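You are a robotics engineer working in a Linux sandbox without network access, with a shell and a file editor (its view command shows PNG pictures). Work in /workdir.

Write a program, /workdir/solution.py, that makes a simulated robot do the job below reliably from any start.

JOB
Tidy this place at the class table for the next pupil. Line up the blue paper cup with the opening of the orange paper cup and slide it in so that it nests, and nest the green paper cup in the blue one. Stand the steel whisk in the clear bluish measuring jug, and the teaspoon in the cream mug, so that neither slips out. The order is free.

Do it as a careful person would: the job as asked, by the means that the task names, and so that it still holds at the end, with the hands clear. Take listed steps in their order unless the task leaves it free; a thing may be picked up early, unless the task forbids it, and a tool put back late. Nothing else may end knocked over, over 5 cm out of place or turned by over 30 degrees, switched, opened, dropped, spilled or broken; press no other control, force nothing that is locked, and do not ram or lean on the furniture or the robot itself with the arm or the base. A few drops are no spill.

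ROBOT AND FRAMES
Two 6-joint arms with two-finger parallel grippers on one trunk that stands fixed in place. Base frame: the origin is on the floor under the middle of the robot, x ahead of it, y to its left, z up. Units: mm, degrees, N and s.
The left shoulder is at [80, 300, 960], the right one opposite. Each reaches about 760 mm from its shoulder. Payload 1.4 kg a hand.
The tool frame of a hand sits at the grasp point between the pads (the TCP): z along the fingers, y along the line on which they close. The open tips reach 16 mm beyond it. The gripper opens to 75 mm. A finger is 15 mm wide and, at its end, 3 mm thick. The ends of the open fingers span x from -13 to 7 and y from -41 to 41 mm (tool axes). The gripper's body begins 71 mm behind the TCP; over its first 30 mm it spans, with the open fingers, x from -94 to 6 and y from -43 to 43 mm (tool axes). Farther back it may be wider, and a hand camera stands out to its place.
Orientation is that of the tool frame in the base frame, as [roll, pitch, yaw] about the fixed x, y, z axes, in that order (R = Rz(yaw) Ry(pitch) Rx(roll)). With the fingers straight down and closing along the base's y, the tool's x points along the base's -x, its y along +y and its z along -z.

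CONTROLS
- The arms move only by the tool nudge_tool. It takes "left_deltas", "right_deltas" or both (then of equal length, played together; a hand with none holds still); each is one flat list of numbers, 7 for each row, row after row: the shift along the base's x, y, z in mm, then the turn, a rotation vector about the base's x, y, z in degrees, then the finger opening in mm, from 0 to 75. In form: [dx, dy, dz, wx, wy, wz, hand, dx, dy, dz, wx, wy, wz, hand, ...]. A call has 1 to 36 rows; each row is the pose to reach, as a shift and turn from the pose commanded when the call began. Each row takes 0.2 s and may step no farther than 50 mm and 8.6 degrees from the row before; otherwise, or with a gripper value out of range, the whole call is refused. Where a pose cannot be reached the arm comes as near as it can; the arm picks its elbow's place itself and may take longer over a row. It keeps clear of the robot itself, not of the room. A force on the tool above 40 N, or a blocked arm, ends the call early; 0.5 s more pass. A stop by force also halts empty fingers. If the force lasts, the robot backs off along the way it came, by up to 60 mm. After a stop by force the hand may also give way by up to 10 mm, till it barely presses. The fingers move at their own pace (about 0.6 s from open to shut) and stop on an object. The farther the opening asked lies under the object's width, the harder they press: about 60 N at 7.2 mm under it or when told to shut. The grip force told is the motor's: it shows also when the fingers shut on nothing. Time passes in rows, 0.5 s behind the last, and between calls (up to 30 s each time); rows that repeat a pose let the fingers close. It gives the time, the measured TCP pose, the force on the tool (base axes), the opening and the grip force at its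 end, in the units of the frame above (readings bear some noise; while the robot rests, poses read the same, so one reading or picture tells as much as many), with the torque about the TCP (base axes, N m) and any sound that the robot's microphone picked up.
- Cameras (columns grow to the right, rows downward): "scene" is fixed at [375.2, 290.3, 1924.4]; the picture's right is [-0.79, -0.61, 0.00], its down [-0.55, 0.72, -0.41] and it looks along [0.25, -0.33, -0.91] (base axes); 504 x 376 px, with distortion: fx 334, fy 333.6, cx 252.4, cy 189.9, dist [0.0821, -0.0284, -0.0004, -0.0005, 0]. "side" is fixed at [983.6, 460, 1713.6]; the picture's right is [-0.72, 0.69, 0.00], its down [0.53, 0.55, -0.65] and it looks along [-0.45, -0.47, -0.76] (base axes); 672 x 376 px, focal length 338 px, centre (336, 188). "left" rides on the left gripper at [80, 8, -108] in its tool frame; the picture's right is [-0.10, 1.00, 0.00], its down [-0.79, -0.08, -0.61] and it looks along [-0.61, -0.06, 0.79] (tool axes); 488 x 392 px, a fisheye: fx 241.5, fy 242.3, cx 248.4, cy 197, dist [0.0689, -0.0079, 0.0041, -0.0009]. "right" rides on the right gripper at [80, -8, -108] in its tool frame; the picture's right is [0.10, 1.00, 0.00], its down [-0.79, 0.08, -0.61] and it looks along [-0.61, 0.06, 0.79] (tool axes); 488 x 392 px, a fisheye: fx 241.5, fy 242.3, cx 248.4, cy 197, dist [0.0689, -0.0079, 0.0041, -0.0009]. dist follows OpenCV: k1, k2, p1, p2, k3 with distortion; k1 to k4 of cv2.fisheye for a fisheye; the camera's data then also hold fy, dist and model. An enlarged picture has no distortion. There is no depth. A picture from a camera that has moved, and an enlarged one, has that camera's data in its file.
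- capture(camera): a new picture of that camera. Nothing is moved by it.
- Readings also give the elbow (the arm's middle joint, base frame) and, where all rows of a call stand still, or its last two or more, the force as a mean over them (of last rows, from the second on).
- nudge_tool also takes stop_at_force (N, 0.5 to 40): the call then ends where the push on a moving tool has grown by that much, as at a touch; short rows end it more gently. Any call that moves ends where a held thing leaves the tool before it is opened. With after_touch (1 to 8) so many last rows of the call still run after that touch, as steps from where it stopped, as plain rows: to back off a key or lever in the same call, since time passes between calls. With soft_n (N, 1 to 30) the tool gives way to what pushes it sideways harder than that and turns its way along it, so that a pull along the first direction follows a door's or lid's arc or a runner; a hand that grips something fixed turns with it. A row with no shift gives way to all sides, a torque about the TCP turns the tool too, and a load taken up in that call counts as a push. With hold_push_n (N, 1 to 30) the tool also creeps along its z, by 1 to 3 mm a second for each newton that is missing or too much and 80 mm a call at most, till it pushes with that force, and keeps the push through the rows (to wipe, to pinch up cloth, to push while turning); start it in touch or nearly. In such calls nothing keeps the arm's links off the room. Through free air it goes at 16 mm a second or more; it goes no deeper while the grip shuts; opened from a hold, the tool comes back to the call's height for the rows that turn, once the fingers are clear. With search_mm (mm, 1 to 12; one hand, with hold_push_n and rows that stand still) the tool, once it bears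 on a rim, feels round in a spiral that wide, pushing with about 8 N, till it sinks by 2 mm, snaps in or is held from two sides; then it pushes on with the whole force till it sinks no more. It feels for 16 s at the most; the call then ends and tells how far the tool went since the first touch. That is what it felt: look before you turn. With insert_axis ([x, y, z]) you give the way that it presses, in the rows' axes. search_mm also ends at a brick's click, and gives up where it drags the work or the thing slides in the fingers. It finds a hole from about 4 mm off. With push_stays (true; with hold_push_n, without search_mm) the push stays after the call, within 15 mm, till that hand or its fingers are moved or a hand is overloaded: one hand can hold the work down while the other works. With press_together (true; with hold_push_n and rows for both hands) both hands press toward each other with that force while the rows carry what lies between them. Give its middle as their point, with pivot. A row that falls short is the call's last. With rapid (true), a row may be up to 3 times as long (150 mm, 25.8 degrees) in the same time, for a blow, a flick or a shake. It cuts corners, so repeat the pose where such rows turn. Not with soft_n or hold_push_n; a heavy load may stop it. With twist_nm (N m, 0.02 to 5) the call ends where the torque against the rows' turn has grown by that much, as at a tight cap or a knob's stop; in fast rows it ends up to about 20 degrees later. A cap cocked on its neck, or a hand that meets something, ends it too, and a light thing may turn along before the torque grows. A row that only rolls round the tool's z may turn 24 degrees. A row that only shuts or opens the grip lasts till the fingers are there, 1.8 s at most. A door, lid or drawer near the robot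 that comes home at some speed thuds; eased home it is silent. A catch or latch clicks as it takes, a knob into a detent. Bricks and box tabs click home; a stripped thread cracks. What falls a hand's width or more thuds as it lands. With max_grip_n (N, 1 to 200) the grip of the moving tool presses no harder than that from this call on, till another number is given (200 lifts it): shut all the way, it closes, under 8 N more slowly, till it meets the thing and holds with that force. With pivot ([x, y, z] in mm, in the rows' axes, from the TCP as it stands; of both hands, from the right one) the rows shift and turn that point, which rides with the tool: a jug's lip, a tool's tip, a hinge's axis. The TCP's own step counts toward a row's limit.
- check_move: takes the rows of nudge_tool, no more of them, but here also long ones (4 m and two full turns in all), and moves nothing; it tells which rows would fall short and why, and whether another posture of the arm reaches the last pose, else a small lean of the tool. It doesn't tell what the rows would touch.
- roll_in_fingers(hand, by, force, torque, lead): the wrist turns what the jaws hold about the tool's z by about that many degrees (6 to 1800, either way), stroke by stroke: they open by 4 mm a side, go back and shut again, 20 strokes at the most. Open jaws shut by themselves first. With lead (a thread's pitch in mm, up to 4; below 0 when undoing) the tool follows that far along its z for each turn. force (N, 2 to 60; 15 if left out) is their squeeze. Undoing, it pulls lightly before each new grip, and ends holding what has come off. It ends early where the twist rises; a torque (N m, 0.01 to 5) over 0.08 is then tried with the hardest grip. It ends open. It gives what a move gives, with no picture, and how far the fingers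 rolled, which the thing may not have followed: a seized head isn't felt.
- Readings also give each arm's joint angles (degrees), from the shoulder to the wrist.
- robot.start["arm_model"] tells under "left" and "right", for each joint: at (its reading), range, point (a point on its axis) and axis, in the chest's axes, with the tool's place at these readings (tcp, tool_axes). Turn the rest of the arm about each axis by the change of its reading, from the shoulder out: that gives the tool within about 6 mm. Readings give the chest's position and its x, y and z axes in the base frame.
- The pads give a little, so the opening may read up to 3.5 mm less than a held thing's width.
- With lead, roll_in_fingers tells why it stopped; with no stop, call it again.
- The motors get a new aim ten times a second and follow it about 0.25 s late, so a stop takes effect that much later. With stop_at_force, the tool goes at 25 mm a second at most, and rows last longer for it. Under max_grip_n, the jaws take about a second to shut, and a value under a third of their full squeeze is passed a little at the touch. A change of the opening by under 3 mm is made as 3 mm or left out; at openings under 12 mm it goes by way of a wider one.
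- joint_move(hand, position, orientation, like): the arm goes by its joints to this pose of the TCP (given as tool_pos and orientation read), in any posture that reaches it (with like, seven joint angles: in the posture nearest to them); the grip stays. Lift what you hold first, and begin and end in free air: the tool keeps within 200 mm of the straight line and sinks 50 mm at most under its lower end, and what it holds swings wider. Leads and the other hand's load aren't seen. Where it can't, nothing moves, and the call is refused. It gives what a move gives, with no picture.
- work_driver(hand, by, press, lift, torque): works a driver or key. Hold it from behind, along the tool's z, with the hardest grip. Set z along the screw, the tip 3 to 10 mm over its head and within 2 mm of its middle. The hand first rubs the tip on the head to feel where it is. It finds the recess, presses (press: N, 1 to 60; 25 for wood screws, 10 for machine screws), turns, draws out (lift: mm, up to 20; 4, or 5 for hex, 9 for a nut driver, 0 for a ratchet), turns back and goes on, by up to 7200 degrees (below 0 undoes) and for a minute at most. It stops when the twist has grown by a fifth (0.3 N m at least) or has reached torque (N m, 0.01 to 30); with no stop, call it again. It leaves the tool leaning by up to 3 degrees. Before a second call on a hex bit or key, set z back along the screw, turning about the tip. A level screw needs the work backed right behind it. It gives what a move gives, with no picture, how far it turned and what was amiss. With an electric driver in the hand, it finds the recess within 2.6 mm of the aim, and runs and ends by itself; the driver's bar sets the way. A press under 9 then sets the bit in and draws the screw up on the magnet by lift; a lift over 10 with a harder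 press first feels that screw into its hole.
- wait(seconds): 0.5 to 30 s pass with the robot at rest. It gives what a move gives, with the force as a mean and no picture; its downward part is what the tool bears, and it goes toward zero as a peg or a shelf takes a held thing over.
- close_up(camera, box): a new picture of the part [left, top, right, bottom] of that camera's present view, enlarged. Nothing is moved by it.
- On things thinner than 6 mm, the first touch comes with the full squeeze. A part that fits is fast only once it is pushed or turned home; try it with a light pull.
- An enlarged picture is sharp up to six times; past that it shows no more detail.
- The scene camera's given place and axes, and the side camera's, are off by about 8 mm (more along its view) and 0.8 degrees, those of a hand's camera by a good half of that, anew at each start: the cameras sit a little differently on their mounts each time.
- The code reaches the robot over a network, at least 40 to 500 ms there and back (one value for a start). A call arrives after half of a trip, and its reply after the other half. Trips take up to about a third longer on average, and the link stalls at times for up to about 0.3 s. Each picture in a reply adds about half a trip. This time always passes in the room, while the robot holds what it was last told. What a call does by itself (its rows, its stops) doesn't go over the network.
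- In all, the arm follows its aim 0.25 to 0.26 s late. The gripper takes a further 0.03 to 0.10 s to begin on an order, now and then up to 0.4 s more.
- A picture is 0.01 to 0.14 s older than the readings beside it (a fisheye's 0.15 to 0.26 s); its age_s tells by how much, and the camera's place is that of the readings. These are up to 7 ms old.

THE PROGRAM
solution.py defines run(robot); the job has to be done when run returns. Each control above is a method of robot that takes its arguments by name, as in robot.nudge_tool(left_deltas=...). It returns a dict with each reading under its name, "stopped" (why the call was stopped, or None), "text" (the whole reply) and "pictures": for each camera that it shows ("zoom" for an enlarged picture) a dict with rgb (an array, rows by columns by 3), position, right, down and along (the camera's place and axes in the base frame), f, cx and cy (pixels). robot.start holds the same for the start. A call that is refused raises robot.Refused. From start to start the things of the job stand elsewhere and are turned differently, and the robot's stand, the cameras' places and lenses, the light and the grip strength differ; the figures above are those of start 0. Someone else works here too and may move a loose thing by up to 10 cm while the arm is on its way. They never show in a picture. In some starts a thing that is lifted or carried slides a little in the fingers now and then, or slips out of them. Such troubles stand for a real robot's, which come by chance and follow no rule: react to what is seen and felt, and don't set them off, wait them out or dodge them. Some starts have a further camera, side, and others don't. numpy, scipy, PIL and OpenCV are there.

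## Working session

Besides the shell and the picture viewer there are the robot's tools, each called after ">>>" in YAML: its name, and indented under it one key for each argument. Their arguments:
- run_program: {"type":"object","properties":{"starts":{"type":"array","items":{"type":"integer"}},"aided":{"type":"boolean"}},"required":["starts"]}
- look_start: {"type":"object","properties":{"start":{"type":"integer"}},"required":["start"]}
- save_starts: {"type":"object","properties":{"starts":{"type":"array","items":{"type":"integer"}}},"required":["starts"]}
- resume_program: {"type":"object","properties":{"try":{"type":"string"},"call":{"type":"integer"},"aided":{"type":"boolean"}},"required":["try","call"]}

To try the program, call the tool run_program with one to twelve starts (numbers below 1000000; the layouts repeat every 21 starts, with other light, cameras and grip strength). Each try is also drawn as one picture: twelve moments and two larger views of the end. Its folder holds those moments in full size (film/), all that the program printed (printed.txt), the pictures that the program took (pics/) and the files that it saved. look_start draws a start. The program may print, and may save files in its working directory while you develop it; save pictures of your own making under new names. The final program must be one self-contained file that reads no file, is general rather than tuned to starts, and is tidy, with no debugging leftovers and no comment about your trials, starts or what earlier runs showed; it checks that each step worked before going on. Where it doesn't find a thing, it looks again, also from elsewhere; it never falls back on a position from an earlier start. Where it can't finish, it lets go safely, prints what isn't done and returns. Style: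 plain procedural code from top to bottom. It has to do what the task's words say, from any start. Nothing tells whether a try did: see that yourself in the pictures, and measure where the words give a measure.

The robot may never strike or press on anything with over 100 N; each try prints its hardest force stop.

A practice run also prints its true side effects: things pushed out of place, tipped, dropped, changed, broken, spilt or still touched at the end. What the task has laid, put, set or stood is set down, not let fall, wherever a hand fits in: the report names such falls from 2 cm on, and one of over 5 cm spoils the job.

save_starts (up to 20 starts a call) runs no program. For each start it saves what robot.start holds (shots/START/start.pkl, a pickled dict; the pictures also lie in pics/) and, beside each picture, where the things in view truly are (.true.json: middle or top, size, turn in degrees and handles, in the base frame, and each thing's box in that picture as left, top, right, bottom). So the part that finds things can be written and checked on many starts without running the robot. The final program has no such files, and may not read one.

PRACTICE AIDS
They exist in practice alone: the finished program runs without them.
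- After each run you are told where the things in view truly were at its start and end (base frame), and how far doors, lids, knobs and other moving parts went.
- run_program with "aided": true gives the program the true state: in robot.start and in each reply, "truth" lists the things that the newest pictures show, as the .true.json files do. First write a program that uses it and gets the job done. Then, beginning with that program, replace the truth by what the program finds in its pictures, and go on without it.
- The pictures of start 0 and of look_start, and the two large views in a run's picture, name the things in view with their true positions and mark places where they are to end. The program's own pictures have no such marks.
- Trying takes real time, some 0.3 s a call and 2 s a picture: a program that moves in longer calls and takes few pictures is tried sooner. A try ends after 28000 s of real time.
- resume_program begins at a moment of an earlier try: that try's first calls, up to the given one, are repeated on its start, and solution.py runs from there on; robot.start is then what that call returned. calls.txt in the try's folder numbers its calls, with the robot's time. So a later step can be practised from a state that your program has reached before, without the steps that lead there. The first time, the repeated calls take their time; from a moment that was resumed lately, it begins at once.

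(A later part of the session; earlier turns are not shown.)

```bash
cd /workdir; sed -n 640,1200p solution.py
```

```text
# Utensils: telling stretches of the outline (from, to, points).
PARTS = {"whisk": [(1, 24, 8), (35, 150, 14), (172, 272, 16)], "teaspoon": [(1, 13, 7), (32, 45, 7), (52, 137, 16)]}
# The height of both ends of a thing that lies on the table.
LYING = {"whisk": (29.0, 9.0), "teaspoon": (12.0, 2.5), "cup": (27.6, 40.8)}
# How far the teaspoon arches out of its straight line, as (height, bulge toward its upper face).
ARCH = np.array([[0, -3], [25, -0.5], [45, 2], [52, 4], [60, 4], [80, 2], [100, -0.5], [120, -2], [140, -0.5]])
# Vessels: radii of the rim's edges, height of the inner floor, and how far the handle stands out.
RIMS = {"cup": (41.0,), "mug": (35.5, 39.0), "jug": (60.0,)}
BANDS = {"cup": (0, 20.4, 80.3), "mug": (0,), "jug": (0,)}
# The things that hide what lies behind them, and from which height on.
OPAQUE = {"cup": 0, "mug": 0, "whisk": 162}
FLOOR = {"cup": 34.0, "mug": 10.0, "jug": 7.0}
HANDLE = {"mug": 77.0, "jug": 108.0}
# Shares of red, green and blue in the colours of these things, and in grey.
COLOURED = ("blue cup", "orange cup", "green cup", "mug")
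COLOURS = np.array([[0.16, 0.35, 0.49], [0.6, 0.26, 0.14], [0.34, 0.48, 0.18], [0.4, 0.34, 0.26], [0.33, 0.32, 0.35]])


def make_thing(kind, position, axes):
    return SimpleNamespace(kind=kind, profile=PROFILES[kind], length=PROFILES[kind][-1, 0],
                           position=np.array(position, float), axes=axes, handle=0.0,
                           seen=False, inside=None, bound_for=None, misses=0, empty=None)


def make_post(position, radius, height):
    return SimpleNamespace(kind="post", profile=np.array([[0, radius], [height, radius]]), length=height,
                           position=position, axes=np.eye(3))


def lying(kind, x, y, azimuth):
    """A thing lying on the table with its middle at x, y and its upper end toward the azimuth."""
    length, (low, high) = PROFILES[kind][-1, 0], LYING[kind]
    axes = aim(azimuth, np.degrees(np.arcsin((low - high) / length)))
    return make_thing(kind, [x, y, TABLE + (low + high) / 2] - axes[:, 2] * length / 2, axes)


def along(thing, height):
    return thing.position + thing.axes[:, 2] * height


def middle_of(thing):
    return along(thing, thing.length / 2)


def stands(thing):
    """Whether the thing is a vessel with its opening up."""
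    return thing.kind in RIMS and thing.axes[2, 2] > 0.5


def apart(a, b):
    return np.hypot(*(a - b)[:2])


def radius_at(thing, height):
    return np.interp(height, *thing.profile.T)


def ring(radius, height, angles):
    return np.stack(np.broadcast_arrays(radius * np.cos(angles), radius * np.sin(angles), height), -1)


def outline(thing, eye):
    """Points of the edges that show from the eye, their directions, and the part each belongs to."""
    eye = (eye - thing.position) @ thing.axes
    facing, away = np.arctan2(eye[1], eye[0]), max(np.hypot(eye[0], eye[1]), 1)
    curves = []
    for (low, high, count), side in product(PARTS.get(thing.kind, [(6, thing.length - 8, 14)]), (-1, 1)):
        height = np.linspace(low, high, count)
        radius = radius_at(thing, height)
        graze = (radius + np.gradient(radius, height) * (eye[2] - height)) / away
        if thing.kind == "teaspoon":
            curves.append(ring(radius, height, side * np.pi / 2))
        elif np.abs(graze).mean() < 0.75:
            curves.append(ring(radius, height, facing + side * np.arccos(np.clip(graze, -0.9, 0.9))))
    if thing.kind == "whisk":
        curves += [ring(radius_at(thing, end), end, facing + np.linspace(-0.9, 0.9, 6)) for end in (162, 274)]
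    elif thing.kind == "teaspoon":
        curves.append(ring(np.linspace(-2.5, 2.5, 6), thing.length - 0.5, np.pi / 2))
        curves = [curve - np.outer(np.interp(curve[:, 2], *ARCH.T), [1, 0, 0]) for curve in curves]
    else:
        curves += [ring(rim, thing.length, facing + quarter * np.pi / 2 + np.linspace(-0.72, 0.72, 12))
                   for rim, quarter in product(RIMS[thing.kind], range(4) if eye[2] > thing.length + 15 else [0])]
        if abs(graze[0]) < 0.6:
            curves += [ring(radius_at(thing, height), height, facing + np.linspace(-1.1, 1.1, 12))
                       for height in BANDS[thing.kind]]
    directions = np.concatenate([np.gradient(curve, axis=0) for curve in curves])
    directions /= np.linalg.norm(directions, axis=1, keepdims=True)
    parts = np.concatenate([np.full(len(curve), i) for i, curve in enumerate(curves)])
    return np.concatenate(curves) @ thing.axes.T + thing.position, directions @ thing.axes.T, parts


def edge_field(rgb):
    """Edges as vectors of twice their direction's angle, about 1 long where an edge stands out."""
    down, right = np.gradient(blur(np.log(rgb.astype(np.float32) + 25), 0.9), axis=(0, 1))
    energy = (down * down + right * right).sum(-1)
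    field = np.dstack([(down * down - right * right).sum(-1), -2 * (down * right).sum(-1)])
    return field / np.sqrt((energy + 1e-4) * (blur(energy, 4) + 2e-4))[..., None]


def doubled(steps):
    """Unit vectors of twice the angle of these steps in a picture."""
    u, v = steps[..., 0], steps[..., 1]
    return np.stack([u * u - v * v, 2 * u * v], -1) / (u * u + v * v + 1e-12)[..., None]


def edge_support(camera, field, points, directions):
    """How well the picture bears out edges at these points (a 2-d array)."""
    values, inside = sample(camera, points, field)
    steps = project(camera, points[:1] + directions) - project(camera, points[:1])
    return np.minimum((values * doubled(steps)).sum(-1), 1.5) * inside


def in_sight(thing, camera, points):
    """Which of the thing's points are hidden neither by the robot nor by another thing."""
    lines = camera["position"] - points
    distance = np.linalg.norm(lines, axis=1, keepdims=True)
    lines, offsets = (lines / distance)[:, None], camera["robot"][:, :3] - points[:, None]
    ahead = np.clip((offsets * lines).sum(-1), 0, distance - 60)
    clear = (np.linalg.norm(offsets - ahead[..., None] * lines, axis=-1) > camera["robot"][:, 3] + 1).all(1)
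    path = points[:, None] + lines * np.minimum(np.arange(0, 300, 4), distance)[..., None]
    for other in camera["things"].values():
        if other is not thing and other.seen and other.kind in OPAQUE:
            x, y, z = np.moveaxis((path - other.position) @ other.axes, -1, 0)
            within, level = np.hypot(x, y) < radius_at(other, z), (z > OPAQUE[other.kind]) & (z < other.length)
            clear &= ~((within[:, 1:] != within[:, :-1]) & level[:, 1:]).any(1)
    return clear


def visible_outline(thing, camera):
    points, directions, parts = outline(thing, camera["position"])
    shown = in_sight(thing, camera, points) & sample(camera, points[None], camera["edges"])[1][0]
    return points[shown], directions[shown], parts[shown]


def supports(thing, cameras):
    """How well the pictures bear out each visible part of the thing's outline: about 1 if it is there."""
    found = []
    for camera in cameras:
        points, directions, parts = visible_outline(thing, camera)
        if len(points):
            across = np.cross(directions, points - camera["position"])
            across /= np.linalg.norm(across, axis=1, keepdims=True)
            near = points + across * np.array([0, -1.5, -0.75, 0.75, 1.5])[:, None, None]
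            values = edge_support(camera, camera["edges"], near, directions).max(0)
            found += [values[parts == i].mean() for i in np.unique(parts) if (parts == i).sum() >= 5]
    return np.array(found)


def likeness(thing, cameras):
    """The geometric mean of the supports of the thing's visible parts; 0 if too few are visible."""
    values = supports(thing, cameras)
    return np.exp(np.log(np.maximum(values, 0.12)).mean()) if len(values) >= 2 else 0.0


def errors(turns=(), shifts=(), drifts=(), held=False):
    """Likely errors, one a row: the turn and shift of a thing, and the drift of the hand, which a held thing shares."""
    still = np.zeros(3)
    return np.array([np.r_[v, still, still] for v in turns] + [np.r_[still, v, still] for v in shifts]
                    + [np.r_[still, v * held, v] for v in drifts])


def set_eye(camera, position):
    """Correct the place of a hand's camera, and that of the hand with it."""
    if "arm" in camera:
        camera["arm"].drift = camera["arm"].drift + position - camera["position"]
        camera["position"] = position


def fit(thing, cameras, pivot, freedom):
    """Move the thing, and the hand if the first camera is on one, by these errors till the pictures agree.

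    Gives the score that was reached: about the number of outline points that lie on edges.
    """
    chance = np.random.default_rng(0)
    mean, cover = np.zeros(len(freedom)), np.eye(len(freedom))
    position, axes, eye = thing.position, thing.axes, cameras[0]["position"]
    for sigma in (4, 3, 2.5, 2, 1.5, 1, 1, 0.6, 0.6, 0.4):
        draws = np.vstack([mean, chance.multivariate_normal(mean, cover, 100 * len(mean) + 200)])
        turns, shifts, drifts = np.split(((draws - mean) @ freedom)[:, None], 3, axis=-1)
        scores = -3 * (draws ** 2).sum(1)
        for camera in cameras:
            points, directions, _ = visible_outline(thing, camera)
            if len(points):
                levers = points - pivot - mean @ freedom[:, 3:6]
                moved = points + shifts + np.cross(np.radians(turns), levers) - drifts * ("arm" in camera)
                scores += edge_support(camera, blur(camera["edges"], sigma), moved, directions).sum(1) * max(sigma, 1)
        best = draws[np.argsort(-scores)[:len(draws) // 16]]
        mean, cover = best.mean(0), np.cov(best.T) * 1.5 + np.eye(len(mean)) * 2e-4
        rotation, shift, drift = np.split(mean @ freedom, 3)
        thing.position, thing.axes = pivot + shift + turn(rotation) @ (position - pivot), turn(rotation) @ axes
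        set_eye(cameras[0], eye + drift)
    return scores.max()


def fit_on_table(thing, cameras, spread=3.0):
    """Fit a thing that stands or lies on the table; a utensil is tried from three places along its length."""
    turns = () if stands(thing) else [UP * (spread + 1)]
    drifts = np.eye(3) * (1.8 if thing.kind in PARTS else 2.5) if "arm" in cameras[0] else ()
    start, eye, fits = pose_of(thing), cameras[0]["position"], []
    for shift in (0, -6, 6) if thing.kind in PARTS else [0]:
        thing.position, thing.axes = raised(start, start[1][:, 2] * [shift, shift, 0])
        set_eye(cameras[0], eye)
        fit(thing, cameras, middle_of(thing), errors(turns, np.eye(3)[:2] * spread, drifts))
        fits.append((likeness(thing, cameras), pose_of(thing), cameras[0]["position"]))
    _, (thing.position, thing.axes), eye = max(fits, key=first_of)
    set_eye(cameras[0], eye)


def slipped_poses(thing, camera, pinch, y):
    """For each swing of a held thing about the pinch, the slide between the pads that the picture bears out best."""
    across = unit(cross(y, thing.axes[:, 2]))
    slides = np.array([cross(across, y) * a + across * b
                       for a, b in product(range(-26, 7, 2), range(-24, 25, 3) if thing.kind == "cup" else (-2, 0, 2))])
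    start, edges, found = pose_of(thing), blur(camera["edges"], 2.5), []
    for swing in range(-36, 37, 6):
        thing.position, thing.axes = swung = compose((pinch, turn(y * swing)), raised(start, -pinch))
        points, directions, _ = visible_outline(thing, camera)
        if len(points):
            scores = edge_support(camera, edges, points + slides[:, None], directions).sum(1)
            found.append(raised(swung, slides[scores.argmax()]))
    thing.position, thing.axes = start
    return found


def fit_in_hand(thing, cameras, tool, play):
    """Fit a held thing that sits askew by about play; a slip is believed only where it shows clearly."""
    (x, y, z), pinch = tool[1].T, tool[0] + tool[1][:, 2] * 12
    freedom = errors([y * 4, x * play, z * play], [x * 2, y * play, z * play], np.eye(3) * 2, held=True)
    eye, fits = cameras[0]["position"], []
    for start in [pose_of(thing)] + slipped_poses(thing, cameras[0], pinch, y):
        thing.position, thing.axes = start
        set_eye(cameras[0], eye)
        score, alike = fit(thing, cameras, pinch, freedom), likeness(thing, cameras)
        if not fits or score > fits[0][0] + 20 and alike > max(fits[0][1] + 0.2, 0.9):
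            fits.append((score, alike, pose_of(thing), cameras[0]["position"]))
        if fits[0][1] > 1.1:
            break
    _, _, (thing.position, thing.axes), eye = max(fits, key=first_of)
    set_eye(cameras[0], eye)


def search(s, cameras, shapes, height, count):
    """Slide shapes that lie about the origin over a top view; gives the best (score, x, y, shape's number)."""
    step, border = 1.5, 104
    rgb, covered = mosaic(cameras, level_grid(AREA, height, step / 2))
    field = edge_field(rgb) * cv2.erode(covered.astype(np.uint8), disc(4))[..., None]
    strength = np.linalg.norm(field, axis=-1) + 1e-6
    ways = doubled(ring(1, 0, np.arange(16) * np.pi / 16)).astype(np.float32)
    layers = [blur((np.maximum(field @ way / strength, 0) ** 4 - 0.19) * strength * 1.25, 1.0) for way in ways]
    layers.append(cv2.morphologyEx((~mat_pixels(rgb)).astype(np.uint8), cv2.MORPH_OPEN, disc(2)))
    layers = [np.pad(cv2.dilate(layer, disc(1))[::2, ::2], border) for layer in layers]
    rows, columns = np.array(layers[0].shape) - 2 * border

    def mean_at(points, numbers):
        cells = np.round(points[:, :2] / step).astype(int) + border
        return sum(layers[n][r:r + rows, c:c + columns] for n, (r, c) in zip(numbers, cells)) / len(cells)

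    best, which = np.zeros((rows, columns), np.float32), np.zeros((rows, columns), int)
    for number, shape in enumerate(shapes):
        points, directions, parts = outline(shape, np.array([0, 0, 3000.0]))
        chosen = (doubled(directions[:, 1::-1]) @ ways.T).argmax(1)
        logs = [np.log(np.maximum(mean_at(points[parts == p], chosen[parts == p]), 0.1)) for p in np.unique(parts)]
        total = np.exp(np.mean(logs, 0))
        if shape.kind in PARTS:
            stations = np.linspace(170, 270, 12) if shape.kind == "whisk" else np.linspace(8, 132, 12)
            total *= mean_at(np.array([along(shape, h) for h in stations]), [-1] * 12)
        which[total > best] = number
        best = np.maximum(best, total)
    best *= s.table.top[(np.arange(rows) * step).astype(int)][:, (np.arange(columns) * step).astype(int)]
    found = []
    for _ in range(count):
        row, column = np.unravel_index(best.argmax(), best.shape)
        found.append((best[row, column], AREA[0] + row * step, AREA[2] + column * step, which[row, column]))
        cv2.circle(best, (int(column), int(row)), 20, 0, -1)
    return found


def candidates(s, cameras, kind, rise, count=6):
    """The likeliest places of a kind of thing on the table, best first, as (score, thing)."""
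    if kind in PARTS:
        turns = np.arange(0, 360, 2 if kind == "whisk" else 3)
        found = search(s, cameras, [lying(kind, 0, 0, a) for a in turns], TABLE + np.mean(LYING[kind]), count)
        return [(score, lying(kind, x, y, turns[i])) for score, x, y, i in found]
    shape = make_thing(kind, np.zeros(3), np.eye(3))
    found = search(s, cameras, [shape], TABLE + rise + shape.length, count)
    return [(score, make_thing(kind, [x, y, TABLE + rise], np.eye(3))) for score, x, y, _ in found]


def nearest_colours(rgb):
    rgb = rgb + 8.0
    return np.linalg.norm((rgb / rgb.sum(-1, keepdims=True))[..., None, :] - COLOURS, axis=-1).argmin(-1)


def colour_of(s, vessel):
    return [s.things[name] is vessel for name in COLOURED].index(True)


def colour_shares(place, cameras, low, high):
    """The share of each colour on the wall of a vessel at this place, between two heights."""
    seen = [np.zeros((0, 3))]
    for camera in cameras:
        eye = (camera["position"] - place.position) @ place.axes
        height, angle = np.meshgrid(np.linspace(low, high, 8), np.arctan2(eye[1], eye[0]) + np.linspace(-0.6, 0.6, 8))
        wall = ring(radius_at(place, height), height, angle) @ place.axes.T + place.position
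        rgb, inside = sample(camera, wall, camera["rgb"])
        seen.append(rgb[inside & (rgb.max(-1) > 35)])
    colours = nearest_colours(np.concatenate(seen))
    return np.bincount(colours, minlength=len(COLOURS)) / max(len(colours), 1)


def colour_lead(s, vessel, shares):
    """By how much its own colour leads those of the other cups and the mug."""
    return shares[colour_of(s, vessel)] - np.delete(shares[:4], colour_of(s, vessel)).max()


def pale_top(place, cameras):
    return colour_shares(place, cameras, place.length - 16, place.length - 3)[:3].sum() < 0.6


def colour_score(s, vessel, place, cameras):
    """How far the colours at this place speak for this cup or mug; earlier pictures count where they show one there."""
    wall = colour_shares(place, cameras, 25, 72)
    if not pale_top(place, cameras) or wall[:3].max() > wall[colour_of(s, vessel)] + 0.35:
        return -np.inf
    earlier = [camera for camera in s.glimpses if pale_top(place, [camera])]
    return colour_lead(s, vessel, colour_shares(place, cameras + earlier, 25, 72))


def fallen(s, cup, cameras):
    """The likeliest pose of a cup that lies on its side, at the largest patch of its colour."""
    step = 2
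    rgb, covered = mosaic(cameras, level_grid(AREA, TABLE + np.mean(LYING["cup"]), step))
    own = (nearest_colours(rgb) == colour_of(s, cup)) * covered * (rgb.max(-1) > 35) * s.table.top[::step, ::step]
    column, row = cv2.minMaxLoc(blur(own.astype(np.float32), 12))[3]
    options = [lying("cup", AREA[0] + row * step, AREA[2] + column * step, azimuth) for azimuth in range(0, 360, 12)]
    for guess in options:
        fit_on_table(guess, cameras, 6)
    return max(options, key=lambda guess: likeness(guess, cameras))


def find_handle(thing, cameras):
    """The azimuth at which a handle hides the mat in most of the pictures; overhead ones count most."""
    radii, angles = np.linspace(thing.profile[-1, 1] + 8, HANDLE[thing.kind] - 16, 6), np.radians(np.arange(0, 360, 4))
    points, open_mat = ring(radii, thing.length - 14, angles[:, None]) + thing.position, 0
    for camera in cameras:
        mat, inside = sample(camera, points, mat_pixels(camera["rgb"]).astype(np.float32))
        open_mat += (mat * inside).sum(1) * (1 if "arm" in camera else 6)
    return 4.0 * (open_mat + np.roll(open_mat, 1) + np.roll(open_mat, -1)).argmin()


def find_clutter(s, cameras):
    """Posts that stand for the big things on the mats that are no part of the job."""
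    step, height = 2, 75
    rgb, covered = mosaic(cameras, level_grid(AREA, TABLE + 50, step))
    mats = cv2.morphologyEx(mat_pixels(rgb) * s.table.top[::step, ::step], cv2.MORPH_OPEN, disc(5))
    within = cv2.fillConvexPoly(np.zeros_like(mats), cv2.convexHull(cv2.findNonZero(mats)), 1)
    blobs = cv2.morphologyEx(within * (covered & ~mat_pixels(rgb)), cv2.MORPH_OPEN, disc(24))
    circles = map(cv2.minEnclosingCircle, cv2.findContours(blobs, cv2.RETR_EXTERNAL, cv2.CHAIN_APPROX_NONE)[0])
    posts = [make_post(np.array([AREA[0] + row * step, AREA[2] + column * step, TABLE]), radius * step + 5, height)
             for (column, row), radius in circles if radius * step < 120]
    return [post for post in posts if all(apart(post.position, middle_of(thing)) > 80 for thing in s.things.values())]


# ---------------------------------------------------------------- planning

# The hand behind the fingers as balls (x, y, z, radius) in tool axes: body, barrel, camera stalk.
HAND_BALLS = np.array(
    [[x, y, -86, 20] for x in (-78, -44, -10) for y in (-30, 0, 30)]
    + [[-44, 0, z, 38] for z in (-120, -145, -170, -195)] + [[-90, 0, -166, 40]]
    + [[x, 0, -124, 13] for x in range(0, 80, 15)] + [[85, 0, -122, 28]], float)
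# One finger as balls (x, distance beyond the pad, z, radius); its back edge slopes at 45 degrees.
FINGER_BALLS = np.array(
    [[x, r, z, r] for z, r in ((14, 2), (8, 2.5), (0, 3.5), (-9, 4.5), (-20, 6), (-34, 9), (-54, 13))
     for x in np.linspace(7 - r, z - 22 + r, 6)])
TRUNK_FRONT = 150.0
# A grip across a lying thing: where along it, how far the fingertips stay above the table, and how wide they open.
ACROSS = {"whisk": (215.0, 6.5, 44.0), "teaspoon": (90.0, 4.0, 26.0), "cup": (16.0, 16.0, 75.0)}
RIM_OPENING = 40.0
# A cup in a flatter pinch than this swings in the fingers till the pinch is this steep.
FLATTEST_PINCH = 27.0
# How far off the vessel's middle a utensil's head is set, and how it then leans: a little short of the rim.
SLANT = {"whisk": (20, 26), "teaspoon": (13, 24)}


def compose(a, b):
    return a[0] + a[1] @ b[0], a[1] @ b[1]


def inverse(pose):
    return -pose[1].T @ pose[0], pose[1].T


def pose_of(thing):
    return thing.position, thing.axes


def raised(pose, shift):
    return pose[0] + shift, pose[1]


def obstacles(s, *left_out):
    """The known things, with posts that stand for their handles."""
    found = [thing for thing in s.things.values() if not any(thing is other for other in left_out)]
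    for thing in [thing for thing in found if thing.kind in HANDLE]:
        radius = (HANDLE[thing.kind] - thing.profile[-1, 1]) / 2
        position = thing.position + heading(thing.handle) * (HANDLE[thing.kind] - radius)
        found.append(make_post(position, radius, thing.length - 6))
    return found + s.clutter


def gaps(thing, balls):
    """How far the balls are from the thing; vessels are hollow."""
    local = (balls[:, :3] - thing.position) @ thing.axes
    height = local[:, 2]
    aside = np.hypot(local[:, 0], local[:, 1]) - radius_at(thing, height)
    if thing.kind in RIMS:
        aside = np.abs(aside + 2) - 2
    beyond = np.maximum(-height, height - thing.length)
    return np.hypot(np.maximum(aside, 0), np.maximum(beyond, 0)) - balls[:, 3]


def thing_balls(thing):
    if thing.kind in RIMS:
        heights = np.repeat(np.linspace(0, thing.length, 5), 10)
        return np.c_[ring(radius_at(thing, heights), heights, np.arange(50) * np.pi / 5), np.zeros(50)]
    heights = np.linspace(radius_at(thing, 20), thing.length - 3, 24)
    return np.c_[np.zeros((24, 2)), heights, radius_at(thing, heights)]


def placed(balls, pose):
    return np.c_[balls[:, :3] @ pose[1].T + pose[0], balls[:, 3]]


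def robot_balls(arm, q, opening):
    """The arm from the elbow on, and apart from it the fingers."""
    (_, elbow, wrist, _, position), axes = chain(arm, q)
    links = np.c_[np.linspace(elbow, wrist, 6), np.full(6, 50)]
    finger = FINGER_BALLS + [0, opening / 2, 0, 0]
    return (np.vstack([links, placed(HAND_BALLS, (position, axes))]),
            placed(np.vstack([finger, finger * [1, -1, 1, 1]]), (position, axes)))


def least_gap(things, balls, table=True):
    over = (balls[:, 2] - balls[:, 3]).min() - TABLE if table else np.inf
    return min([over] + [gaps(thing, balls).min() for thing in things])


def clearance(arm, q, things):
    """The least gap of the arm and its load from the table and the things, and of the load from the trunk."""
    balls = np.vstack(robot_balls(arm, q, arm.grip))
    if not arm.held:
        return least_gap(things, balls)
    load = placed(thing_balls(arm.held.thing), compose(pose_at(arm, q), arm.held.pose))
    return min(least_gap(things, np.vstack([balls, load])), (load[:, 0] - load[:, 3]).min() - TRUNK_FRONT)


def postures_for(arm, poses):
    """The postures for these poses and a penalty for nearing joint limits, or None."""
    postures, room = [], np.inf
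    for pose in poses:
        postures.append(joints_for(arm, pose))
        room = min(room, joint_room(arm, postures[-1]))
        if room < 3:
            return None, None
    return postures, max(12 - room, 0) / 5


def crowding(gap):
    return max(15 - gap, 0) / 5 if gap > 0 else np.inf


def rim_grasps(cup):
    """Pinches of the rim at the cup's side, as (cost, opening, poses: to look, near, to grasp)."""
    for azimuth, pitch, side in product(range(0, 360, 10), (12, 16, 20, 25, 30, 38, 46, 55), (-1, 1)):
        lean, slope = turn(heading(azimuth) * -6 * side), np.radians(pitch)
        axes = lean @ aim(azimuth, pitch)
        depth = max(21 * np.sin(2 * slope), 13)
        ahead = depth / np.tan(2 * slope)
        corner = UP * cup.length + heading(azimuth + 90 * side) * 36 + lean @ (heading(azimuth) * ahead - UP * depth)
        grasp = corner - axes @ [7, 0, 16], axes
        poses = [raised(grasp, UP * 55 - heading(azimuth) * 45), raised(grasp, UP * 28), grasp]
        yield abs(pitch - 38) / 12, RIM_OPENING, [compose(pose_of(cup), pose) for pose in poses]


def cross_grasps(thing):
    """Grips across a lying thing with the fingertips just over the table, given like those of rim_grasps."""
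    (height, tip_gap, opening), toward = ACROSS[thing.kind], azimuth_of(thing.axes[:, 2])
    target, lean = along(thing, height), 5 if thing.kind == "teaspoon" else 10
    for tilt, roll, flip in product(range(-40, 41, 8), (0, -lean, lean), (0, 180)):
        axes = turn(heading(toward) * roll) @ aim(toward, 90 + tilt, flip)
        tips = np.array([[x, y * opening / 2, 16] for x in (-6, 6) for y in (-1.1, 1.1)]) @ axes.T
        grasp = target - axes[:, 2] * (target[2] + tips[:, 2].min() - TABLE - tip_gap) / axes[2, 2], axes
        yield abs(tilt) / 24 + bool(roll), opening, [raised(grasp, -axes[:, 2] * back) for back in (75, 28, 0)]


def grasp_plan(arm, thing, opening, poses, others):
    """The postures to look, come near, grasp and lift, with a cost for tight spots; or None."""
    postures, strain = postures_for(arm, poses + [raised(poses[-1], UP * 28)])
    if not postures:
        return None
    body, fingers = (np.vstack(balls) for balls in zip(*[robot_balls(arm, q, opening) for q in postures]))
    gap = min(least_gap(others + [thing], body), least_gap(others, fingers, table=thing.kind == "cup"))
    plan = SimpleNamespace(cost=strain + crowding(gap), arm=arm, opening=opening, poses=poses, postures=postures)
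    return plan if gap > 0 else None


def moved_plan(plan, there, change, others):
    """The same grasp for the thing after this change of its pose has brought it there; or None."""
    return grasp_plan(plan.arm, there, plan.opening, [compose(change, pose) for pose in plan.poses], others)


def grasps(s, thing, others, by_rim):
    """The plans of all grasps of a thing that an arm can make, best first."""
    found = []
    for (cost, opening, poses), arm in product(rim_grasps(thing) if by_rim else cross_grasps(thing), s.arms.values()):
        plan = grasp_plan(arm, thing, opening, poses, others)
        if plan:
            plan.cost += cost
            found.append(plan)
    return sorted(found, key=lambda plan: plan.cost)


def leaning(toward, lean):
    return turn(heading(toward + 90) * lean)


def cup_entries(arm, vessel):
    """Ways of a cup into another, as (cost, its poses from above to where it is let go); leaning back adds reach."""
    back = azimuth_of(arm.base - vessel.position)
    for lean, extra in product((0, 4, 9, 15), (0, 6, 12, 18)):
        above = along(vessel, vessel.length + 18) + UP * (lean + extra) / 2
        inside = along(vessel, FLOOR["cup"]) + UP * (11 + 1.6 * lean) - heading(back) * lean / 3
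        axes = [leaning(back, lean + extra * share) for share in (1, 0.7, 0.2, 0)]
        yield lean / 3 + extra / 6, list(zip(np.linspace(above, inside, 4), axes))


def utensil_entries(thing, vessel):
    """Ways of a utensil into a vessel, head first, given like those of cup_entries."""
    (aside, rest), care = SLANT[thing.kind], 0.1 if thing.kind == "whisk" else 0.02
    slants = [(rest * share, aside * share) for share in (1, 2 / 3, 1 / 3)]
    slants += [(rest * 2 / 3, 0), (rest / 3, -aside / 2), (0, -aside)]
    above, floor = along(vessel, vessel.length + 18), along(vessel, FLOOR[vessel.kind])
    for (lean, back), toward, height in product(slants, range(0, 360, 45), (4, 13)):
        places = np.linspace(above, floor + UP * height - heading(toward) * back, 4)
        yield (rest - lean) * care + (height - 4) / 12, [(place, leaning(toward, lean)) for place in places]


def placing(s, arm, held, vessel, near=None):
    """The best way of this arm to bring a held thing into a vessel, as (cost, postures), or None."""
    thing, best, limit = held.thing, None, np.inf
    everything, outside = obstacles(s, thing), obstacles(s, thing, *stack(s, vessel))
    ways = cup_entries(arm, vessel) if thing.kind == "cup" else utensil_entries(thing, vessel)
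    for (cost, way), spin in product(sorted(ways, key=first_of), range(0, 360, 10)):
        if cost >= limit:
            break
        poses = [(place, axes @ turn(UP * spin)) for place, axes in way]
        postures, strain = postures_for(arm, [compose(pose, inverse(held.pose)) for pose in poses])
        if postures and cost + strain < limit:
            body, fingers = (np.vstack(balls) for balls in zip(*[robot_balls(arm, q, 24) for q in postures]))
            load = np.vstack([placed(thing_balls(thing), pose) for pose in poses])
            gap = min(least_gap(everything, body), least_gap(outside, np.vstack([fingers, load]), table=False) + 5,
```

```bash
cd /workdir; sed -n 1200,1740p solution.py
```

```text
            gap = min(least_gap(everything, body), least_gap(outside, np.vstack([fingers, load]), table=False) + 5,
                      np.inf if thing.kind == "cup" else least_gap([vessel], fingers) * 1.5)
            cost += strain + crowding(gap) + abs(postures[-1][4] - 90) / 100
            cost += 0 if near is None else np.abs(postures[0] - near).max() / 60
            if cost < limit:
                limit, best = cost, (cost, postures)
    return best


def stack(s, thing):
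    """The things that are nested with this one, from the outermost to the innermost."""
    while thing.inside:
        thing = thing.inside
    group = []
    while thing:
        group.append(thing)
        thing = next((other for other in s.things.values() if other.inside is thing), None)
    return group


def holding(thing, tool):
    return SimpleNamespace(thing=thing, pose=compose(inverse(tool), pose_of(thing)))


def choose_grasp(s, thing, vessel, lies_as, known, limit=9.0):
    """The grasp that serves best to bring a thing that lies as given into a vessel, or None."""
    best = None
    for plan in grasps(s, lies_as, obstacles(s, thing), by_rim=thing.kind == "cup"):
        if plan.cost >= limit:
            break
        position, axes = plan.poses[-1]
        swing = max(FLATTEST_PINCH + 90 - angle_between(axes[:, 2], lies_as.axes[:, 2]), 0) * (thing.kind == "cup")
        held = SimpleNamespace(thing=thing, pose=holding(lies_as, (position, axes @ turn([0, swing, 0]))).pose)
        key = (plan.arm.hand, *np.round(held.pose[1][:, 2] * 12))
        if key not in known:
            known[key] = (placing(s, plan.arm, held, vessel) or [np.inf])[0]
        if plan.cost + known[key] < limit:
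            best = plan
            limit = best.cost = plan.cost + known[key]
    return best


def resting_places(s, thing):
    """The thing as it could be put down on a free spot near the robot, as (effort, thing), easiest first."""
    others, middle, found = obstacles(s, thing), middle_of(thing), []
    for ahead, y, spin in product((30, 90, 150), range(-300, 301, 60), range(0, 360, 30)):
        x = s.table.front + ahead
        there = make_thing("cup", [x, y, TABLE], turn(UP * spin)) if stands(thing) else lying(thing.kind, x, y, spin)
        balls = placed(thing_balls(there), pose_of(there))
        if least_gap(others, balls, table=False) > 25 and balls[:, 0].min() > s.table.front - 30:
            effort = np.hypot(x - middle[0], y - middle[1]) + np.linalg.norm(turn_of(there.axes @ thing.axes.T))
            found.append((effort / 300, there))
    return sorted(found, key=first_of)


def choose_shift(s, thing, vessel, known, limit):
    """A grasp, and a plan to put the thing down elsewhere, after which it can be grasped better; or None."""
    others, best = obstacles(s, thing), None
    firsts = grasps(s, thing, others, by_rim=stands(thing))
    for effort, there in resting_places(s, thing):
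        least = min([cost for cost in known.values() if cost < np.inf], default=0)
        change, legs = compose(pose_of(there), inverse(pose_of(thing))), []
        for first in firsts:
            if legs and first.cost >= min(legs)[0] or effort + first.cost + least >= limit:
                break
            second = moved_plan(first, there, change, others)
            if second:
                legs.append((first.cost + second.cost, len(legs), first, second))
        if legs:
            cost, _, first, second = min(legs)
            after = choose_grasp(s, thing, vessel, there, known, min(limit - effort - cost, 9))
            if after:
                best, limit = (first, second), effort + cost + after.cost - 0.3
    return best


def passable(arm, a, b, things, margin):
    """Whether the way between two postures is clear; the margin may shrink toward a tight end."""
    ends = [(pose_at(arm, q)[0], clearance(arm, q, things) - 2) for q in (a, b)]
    for q in np.linspace(a, b, 2 + int(np.abs(b - a).max() / 1.5))[1:-1]:
        position = pose_at(arm, q)[0]
        near_ends = min(gap + 0.2 * np.linalg.norm(position - end) for end, gap in ends)
        if clearance(arm, q, things) < min(margin, near_ends):
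            return False
    return True


def lifted(arm, q, things, margin):
    """Postures above and behind this one to which the way is clear."""
    position, axes = pose_at(arm, q)
    out = unit((position - arm.base) * [1, 1, 0])
    found = [q]
    for rise, back in product((40, 90, 150, 220, 300), (0, 60, 140)):
        place = position + UP * rise - out * back
        tipped = (joints_for(arm, (place, turn(cross(out, UP) * tip) @ axes)) for tip in range(0, 80, 6))
        higher = next((other for other in tipped if joint_room(arm, other) > 5), None)
        if higher is not None and clearance(arm, higher, things) > margin and passable(arm, q, higher, things, margin):
            found.append(higher)
    return found


def route(arm, start, goal, things):
    """Postures that lead from start to goal past the things, or None."""
    for margin in (35, 18, 6):
        if passable(arm, start, goal, things, margin):
            return [goal]
        pairs = product(lifted(arm, start, things, margin), lifted(arm, goal, things, margin))
        for a, b in sorted(pairs, key=lambda pair: np.linalg.norm(np.diff([start, *pair, goal], axis=0), axis=1).sum()):
            if passable(arm, a, b, things, margin):
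                return [a] * (a is not start) + [b] * (b is not goal) + [goal]
    return None


# ---------------------------------------------------------------- looking

# The likeness above which a thing counts as seen.
SURE = {"cup": 0.88, "mug": 0.8, "jug": 0.8, "whisk": 0.76, "teaspoon": 0.76}


def prepared(s, camera):
    """The picture with its edges, and with what may hide things in it."""
    robot = [balls for hand, arm in s.arms.items()
             for balls in robot_balls(arm, joints_now(s, arm), s.reading[hand + "_grip_width"])]
    return dict(camera, edges=edge_field(camera["rgb"]), robot=np.vstack(robot), things=s.things)


def place_load(s, arm):
    """Note where the held thing is, as the hand stands now."""
    if arm.held:
        arm.held.thing.position, arm.held.thing.axes = compose(pose_now(s, arm), arm.held.pose)


def look(s, arm, *things):
    """The hand camera's picture, and a close overhead one of these things."""
    own = true_camera(arm, hand_picture(s, arm))
    place_load(s, arm)
    scene = scene_camera(s, s.scene)
    pixels = project(scene, [along(thing, height) for thing in things for height in (0, thing.length)])
    low, high = pixels.min(0), pixels.max(0)
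    size = np.array([4, 3]) * max(((high - low + 50) / [4, 3]).max(), scene["f"] / 10)
    return [prepared(s, own), prepared(s, scene_camera(s, zoom(s, (low + high) / 2, *size)))]


def topmost(group):
    return [thing for thing in group if thing.kind == group[0].kind][-1]


def located(s, thing, cameras, leeway=0.0):
    """Correct the place of a thing, with all that is nested with it; tells whether the pictures show it there."""
    group = stack(s, thing)
    top = topmost(group)
    before, eye = pose_of(top), cameras[0]["position"]
    fit_on_table(top, cameras)
    if likeness(top, cameras) < SURE[top.kind] - leeway:
        top.position, top.axes = before
        set_eye(cameras[0], eye)
        return False
    for other in group:
        other.position = other.position + (top.position - before[0]) * (other is not top)
    return True


def hidden(thing, cameras):
    return len(supports(thing, cameras)) < 4


def seen_nested(s, cup, cameras):
    """Whether the pictures show the cup, in its colour, nested in the one it was brought to; if so, note it there."""
    vessel, last = cup.bound_for, pose_of(cup)
    if not (cup.kind == "cup" and vessel and vessel.seen):
        return False
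    cup.position, cup.axes = nested = along(vessel, FLOOR["cup"]), vessel.axes
    expected = middle_of(cup)
    fit(cup, cameras, expected, errors(np.eye(3)[:2] * 3, np.diag([8, 8, 4])))
    shift, lead = middle_of(cup) - expected, colour_lead(s, cup, colour_shares(cup, cameras[:1], 69, 78))
    cup.seen = (np.hypot(*shift[:2]) < 30 and abs(shift[2]) < 14 and angle_between(cup.axes[:, 2], UP) < 12
                and likeness(cup, cameras) > SURE["cup"] and lead > 0.15)
    (cup.position, cup.axes), cup.inside = (nested, vessel) if cup.seen else (last, None)
    for member in stack(s, cup) if cup.seen else ():
        member.position = member.position + shift * [1, 1, 0]
    return cup.seen


def opening_view(vessel, cameras):
    """A top view of the vessel's opening, in logarithms of brightness."""
    radius = int(RIMS[vessel.kind][-1]) + 5
    rgb, _ = mosaic(cameras, level_grid((-radius, radius + 1) * 2, vessel.length) + vessel.position)
    return np.log(blur(rgb, 0.8) + 25)


def filled(vessel, cameras):
    """Whether the vessel's opening shows something that it did not show while it was empty."""
    view = opening_view(vessel, cameras)
    view -= np.median(view - vessel.empty, (0, 1))
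    change = np.maximum(view - cv2.dilate(vessel.empty, disc(1)), cv2.erode(vessel.empty, disc(1)) - view).max(-1)
    return ((change > 0.25) * disc(len(view) // 2)).sum() > 50


def possible(s, guess, camera):
    """Whether a thing could be seen at this place: no other thing is there, or hides much of it."""
    others = [other for other in s.things.values() if other.seen]
    return (all(apart(middle_of(other), middle_of(guess)) > 45 for other in others)
            and least_gap(others, placed(thing_balls(guess), pose_of(guess)), table=False) > -8
            and in_sight(guess, camera, outline(guess, camera["position"])[0]).mean() > 0.66)


def guesses(s, group, cameras):
    """The likeliest poses of a group's topmost thing; a single cup may also have fallen over."""
    top, options = topmost(group), []
    rise = FLOOR["cup"] * (len(group) - 1) * (top.kind == "cup")
    for score, guess in candidates(s, cameras, top.kind, rise):
        if top.kind in ("cup", "mug"):
            score += colour_score(s, group[0], make_thing(top.kind, *raised(pose_of(guess), -UP * rise)), cameras)
        if score > -np.inf and possible(s, guess, cameras[0]):
            options.append((score + 0.3 * (apart(guess.position, top.position) < 130), guess))
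    yield from [guess for _, guess in sorted(options, key=first_of, reverse=True)[:3]]
    if top.kind == "cup" and len(group) == 1 and "arm" not in cameras[0]:
        yield from [guess for guess in [fallen(s, top, cameras)] if possible(s, guess, cameras[0])]


def find(s, thing, cameras):
    """Search the table for a thing, with all that is in it; tells whether it was found."""
    group = stack(s, thing)
    top, last = topmost(group), [pose_of(member) for member in group]
    start = top.position
    for guess in guesses(s, group, cameras):
        for member, (position, _) in zip(group, last):
            member.position, member.seen = position + guess.position - start, True
        top.axes = guess.axes
        if located(s, thing, cameras):
            if thing.kind in HANDLE:
                thing.handle = find_handle(thing, cameras + s.glimpses)
            thing.bound_for = None
            return True
        for member, pose in zip(group, last):
            (member.position, member.axes), member.seen = pose, False
    return False


def survey(s):
    """Look over the table from above: what is still in its place, what is in its vessel, and where the rest is."""
    above = [prepared(s, scene_camera(s, tile)) for tile in photograph_table(s)]
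    held = [arm.held.thing for arm in s.arms.values() if arm.held]
    things = [thing for thing in s.things.values() if not any(thing is load for load in held)]
    for thing in things:
        if thing.seen and not thing.inside and not located(s, thing, above):
            for member in stack(s, thing):
                member.seen = False
    for thing in things:
        if thing.kind in PARTS and thing.bound_for and thing.bound_for.seen:
            thing.seen = filled(thing.bound_for, above)
            thing.inside = thing.bound_for if thing.seen else None
        if not thing.seen and not thing.inside:
            find(s, thing, above)
    for thing, vessel in ((s.things[name], s.things[target]) for name, target in STEPS):
        if thing.kind in PARTS and vessel.seen and not thing.bound_for:
            vessel.empty = opening_view(vessel, above)
    s.clutter = find_clutter(s, above)


def viewpoint(arm, point, things):
    """A clear posture from which the hand camera sees the point from above and aside, or None."""
    toward = azimuth_of(point - arm.base)
    for rise, back in product((40, 90, 140, 200), (150, 200, 100)):
        q = joints_for(arm, (point + UP * rise - heading(toward) * back, aim(toward, 45 + rise / 8)))
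        if joint_room(arm, q) > 5 and clearance(arm, q, things) > 30:
            return q
    return None


def look_elsewhere(s, thing):
    """Search for a thing with the hand cameras: in the vessel it was brought to, then on the table."""
    vessel = thing.bound_for
    points = [along(vessel, vessel.length)] if vessel else []
    points += [np.array([s.table.front + ahead, y, TABLE + 130]) for y, ahead in product((250, 0, -250), (130, 330))]
    for point in points:
        arm = s.arms["left" if point[1] > -30 else "right"]
        q = viewpoint(arm, point, obstacles(s))
        for other in s.arms.values():
            if other is not arm:
                park(s, other)
        if q is not None and travel(s, arm, q):
            cameras = look(s, arm, vessel or thing)
            if seen_nested(s, thing, cameras) or find(s, thing, cameras[:1]):
                break
    for arm in s.arms.values():
        park(s, arm)


# ---------------------------------------------------------------- handling

GRIP_FORCE = {"cup": 15, "whisk": 45, "teaspoon": 35}
# After a missed grip of the teaspoon, the soft arm is sent this much lower, till the fingertips rest on the table.
PRESS = 8.0


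def travel(s, arm, goal):
    """Go to a posture past all things; tells whether the arm got there."""
    if miss(s, arm, goal) > 120:
        arm.drift = np.zeros(3)
    path = route(arm, joints_now(s, arm), goal, obstacles(s, arm.held and arm.held.thing))
    return path is not None and not any(follow(s, arm, [q], 28 if arm.held else 40) for q in path)


def move_to(s, arm, pose, pace):
    return follow(s, arm, [joints_for(arm, pose)], pace)


def park(s, arm):
    if miss(s, arm, parked(arm)) > 40 and not travel(s, arm, parked(arm)):
        raise_hand(s, arm)
    if arm.astray:
        renew_command(s, arm)


def still_holding(s, arm):
    """Whether the load is still between the fingers; if not, it has to be searched for."""
    if arm.held and s.reading[arm.hand + "_grip_width"] < 0.8:
        place_load(s, arm)
        arm.held.thing.seen, arm.held = False, None
    return arm.held is not None


def sits_well(s, arm):
    """Whether the load is still held as it was taken: a teaspoon can roll onto its flat faces."""
    return still_holding(s, arm) and (arm.held.thing.kind != "teaspoon" or s.reading[arm.hand + "_grip_width"] > 3.5)


def look_at_load(s, arm, *others, play=1.0):
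    """Measure how the load sits in the fingers; gives the pictures."""
    thing = arm.held.thing
    cameras = look(s, arm, thing, *others)
    fit_in_hand(thing, cameras, pose_now(s, arm), play * (0.7 if thing.kind in PARTS else 1))
    arm.held = holding(thing, pose_now(s, arm))
    return cameras


def pick(s, thing, plan):
    """Approach, look, grasp and lift; tells whether the thing is in the hand."""
    arm = plan.arm
    arm.grip = plan.opening
    if not travel(s, arm, plan.postures[0]):
        return False
    for stage in (1, 2):
        before = pose_of(thing)
        if located(s, thing, look(s, arm, thing)):
            plan.poses = [compose(compose(pose_of(thing), inverse(before)), pose) for pose in plan.poses]
            stopped = reach(s, arm, joints_for(arm, plan.poses[stage]), 12, 3)
            if not stopped:
                continue
        move_to(s, arm, plan.poses[0], 12)
        return False
    if thing.kind == "teaspoon" and thing.misses:
        move_to(s, arm, raised(plan.poses[-1], -UP * PRESS), 5)
    set_grip(s, arm, 0, max_grip_n=GRIP_FORCE[thing.kind])
    arm.held, plan.origin = holding(thing, pose_now(s, arm)), pose_of(thing)
    move_to(s, arm, raised(plan.poses[-1], UP * 28), 8)
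    if still_holding(s, arm):
        look_at_load(s, arm, play=2)
    else:
        thing.misses += 1
    return still_holding(s, arm)


def let_go(s, arm, away):
    """Open the fingers where the hand is, and draw it back by this shift."""
    relax(s, arm)
    set_grip(s, arm, min(s.reading[arm.hand + "_grip_width"] + 20, 75))
    arm.held.thing.seen, arm.held = False, None
    pose = pose_now(s, arm)
    follow(s, arm, [joints_for(arm, raised(pose, away * share)) for share in (0.5, 1)], 10)


def put_down(s, plan):
    """Set the load on the table, with the hand at the grasp pose of this plan."""
    arm, thing = plan.arm, plan.arm.held.thing
    if travel(s, arm, plan.postures[-1]) and still_holding(s, arm):
        move_to(s, arm, raised(plan.poses[-1], -UP * 2), 8)
        (thing.position, thing.axes), thing.bound_for = compose(plan.poses[-1], arm.held.pose), None
        let_go(s, arm, (plan.poses[1][0] - plan.poses[2][0]) * 1.5)


def put_back(s, plan):
    """Set the load down where it was taken with this plan, or else on another free spot."""
    arm, thing = plan.arm, plan.arm.held.thing
    others = obstacles(s, thing)
    for there in [make_thing(thing.kind, *plan.origin)] + [there for _, there in resting_places(s, thing)]:
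        if still_holding(s, arm) and least_gap(others, placed(thing_balls(there), pose_of(there)), table=False) > 10:
            taken = compose(plan.poses[-1], arm.held.pose) if thing.kind == "cup" else plan.origin
            down = moved_plan(plan, there, compose(pose_of(there), inverse(taken)), others)
            if down:
                put_down(s, down)


def lift_over(s, arm, height):
    """Raise the load till it hangs clear above this height, if the arm can."""
    thing = arm.held.thing
    for q in lifted(arm, joints_now(s, arm), obstacles(s, thing), 6):
        load = placed(thing_balls(thing), compose(pose_at(arm, q), arm.held.pose))
        if (load[:, 2] - load[:, 3]).min() > height + 10:
            follow(s, arm, [q], 28)
            return


def sees_vessel(s, arm, vessel):
    """Measure the load and the vessel under it, from farther back if it is hidden; tells whether it is there."""
    cameras = look_at_load(s, arm, vessel)
    position, axes = pose_now(s, arm)
    back = joints_for(arm, (position - unit((position - arm.base) * [1, 1, 0]) * 90, axes))
    if (hidden(vessel, cameras) and joint_room(arm, back) > 3
            and clearance(arm, back, obstacles(s, arm.held.thing)) > 10 and travel(s, arm, back)):
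        cameras = look(s, arm, vessel)
    return located(s, vessel, cameras)


def lowered_in(s, arm, vessel):
    """Whether the pictures show the load's lower end well down inside the vessel."""
    cameras = look_at_load(s, arm, vessel)
    if not hidden(vessel, cameras) and not located(s, vessel, cameras, 0.25):
        return False
    place_load(s, arm)
    x, y, z = (arm.held.thing.position - vessel.position) @ vessel.axes
    return np.hypot(x, y) < radius_at(vessel, 0) - 5 and z < FLOOR[vessel.kind] + 45


def put_in(s, arm, vessel):
    """Carry the load over the vessel, line the two up, lower it in and let go; tells whether it was let go."""
    thing, near = arm.held.thing, None
    lift_over(s, arm, along(vessel, vessel.length)[2])
    for _ in range(2):
        way = sits_well(s, arm) and placing(s, arm, arm.held, vessel, near)
        if not (way and travel(s, arm, way[1][0]) and sits_well(s, arm)):
            return False
        if near is None and not sees_vessel(s, arm, vessel):
            return False
        near, postures, thing.bound_for = way[1][0], way[1], vessel
    stopped = reach(s, arm, postures[0], 10, 4) or follow(s, arm, postures[1:], 10)
    if stopped or not still_holding(s, arm) or not lowered_in(s, arm, vessel):
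        follow(s, arm, postures[-2::-1], 10)
        return False
    if thing.kind == "cup":
        let_go(s, arm, UP * 35)
        seen_nested(s, thing, look(s, arm, thing, vessel))
    else:
        let_go(s, arm, -pose_now(s, arm)[1][:, 2] * 55)
        toward, (aside, lean) = azimuth_of(thing.axes[:, 2]), SLANT[thing.kind]
        thing.position = along(vessel, FLOOR[vessel.kind]) - heading(toward) * aside
        thing.axes = leaning(toward, lean + 7)
    return True


def step_aside(s, arm):
    """Swing the load outward over the table, so that the overhead camera sees the things."""
    things = obstacles(s, arm.held.thing)
    for swing in (35, 45, 55, 25):
        goal = joints_now(s, arm) - [swing, 0, 0, 0, 0, 0]
        if still_holding(s, arm) and clearance(arm, goal, things) > 30 and travel(s, arm, goal):
            return


def attempt(s, thing, vessel):
    """One try at a step: put the thing in its vessel, or lay it out better for that; tells if there was a way."""
    known, shift = {}, None
    plan = choose_grasp(s, thing, vessel, thing, known)
    if not plan or plan.cost > 3 and thing.kind != "cup":
        shift = choose_shift(s, thing, vessel, known, plan.cost - 0.5 if plan else 15)
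    plan = shift[0] if shift else plan
    if not plan:
        return False
    arm = plan.arm
    if pick(s, thing, plan):
        if shift:
            put_down(s, shift[1])
        elif not put_in(s, arm, vessel) and sits_well(s, arm):
            step_aside(s, arm)
            survey(s)
            if vessel.seen and still_holding(s, arm):
                put_in(s, arm, vessel)
    if still_holding(s, arm):
        put_back(s, plan)
    if still_holding(s, arm):
        let_go(s, arm, UP * 35)
    park(s, arm)
    return True


# ---------------------------------------------------------------- the job

TRIES = 12


def prepare(s):
    """Calibrate the cameras and the arms against each other; tells whether it worked."""
    for arm in s.arms.values():
        raise_hand(s, arm)
    s.tiles = photograph_table(s)
    map_table(s)
    calibrated = all(calibrate(s, arm) or calibrate(s, arm) for arm in s.arms.values())
    map_table(s)
    return calibrated


def open_steps(s):
    return [(name, target) for name, target in STEPS if s.things[name].inside is not s.things[target]]


def work(s):
    """Survey the table and try the next step, until all are seen to be done or their tries are used up."""
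    tries, put_off = dict.fromkeys(STEPS, TRIES), dict.fromkeys(STEPS, 0)
    while True:
        survey(s)
        steps = open_steps(s)
        ready = [step for step in steps if tries[step] > 0 and step[1] not in dict(steps)]
        if not ready:
            return
        step = min(ready, key=put_off.get)
        thing, vessel = (s.things[name] for name in step)
        tries[step] -= 1
        if not vessel.seen:
            look_elsewhere(s, stack(s, vessel)[0])
        if not thing.seen and not thing.inside:
            look_elsewhere(s, thing)
        if not thing.inside and not (thing.seen and vessel.seen and attempt(s, thing, vessel)):
            tries[step] -= 3
            put_off[step] += 1


def run(robot):
    s = begin(robot)
    if prepare(s):
        work(s)
    else:
        print("The hand cameras could not be matched to the table, so nothing was touched.")
    undone = [step for step in STEPS if step in open_steps(s) or not s.things[step[0]].seen]
    for name, target in undone:
        print(f"Not done: the {name} is not seen in the {target}.")
    if not undone:
        print("Done: the cups are nested, the teaspoon stands in the mug and the whisk in the jug.")
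```

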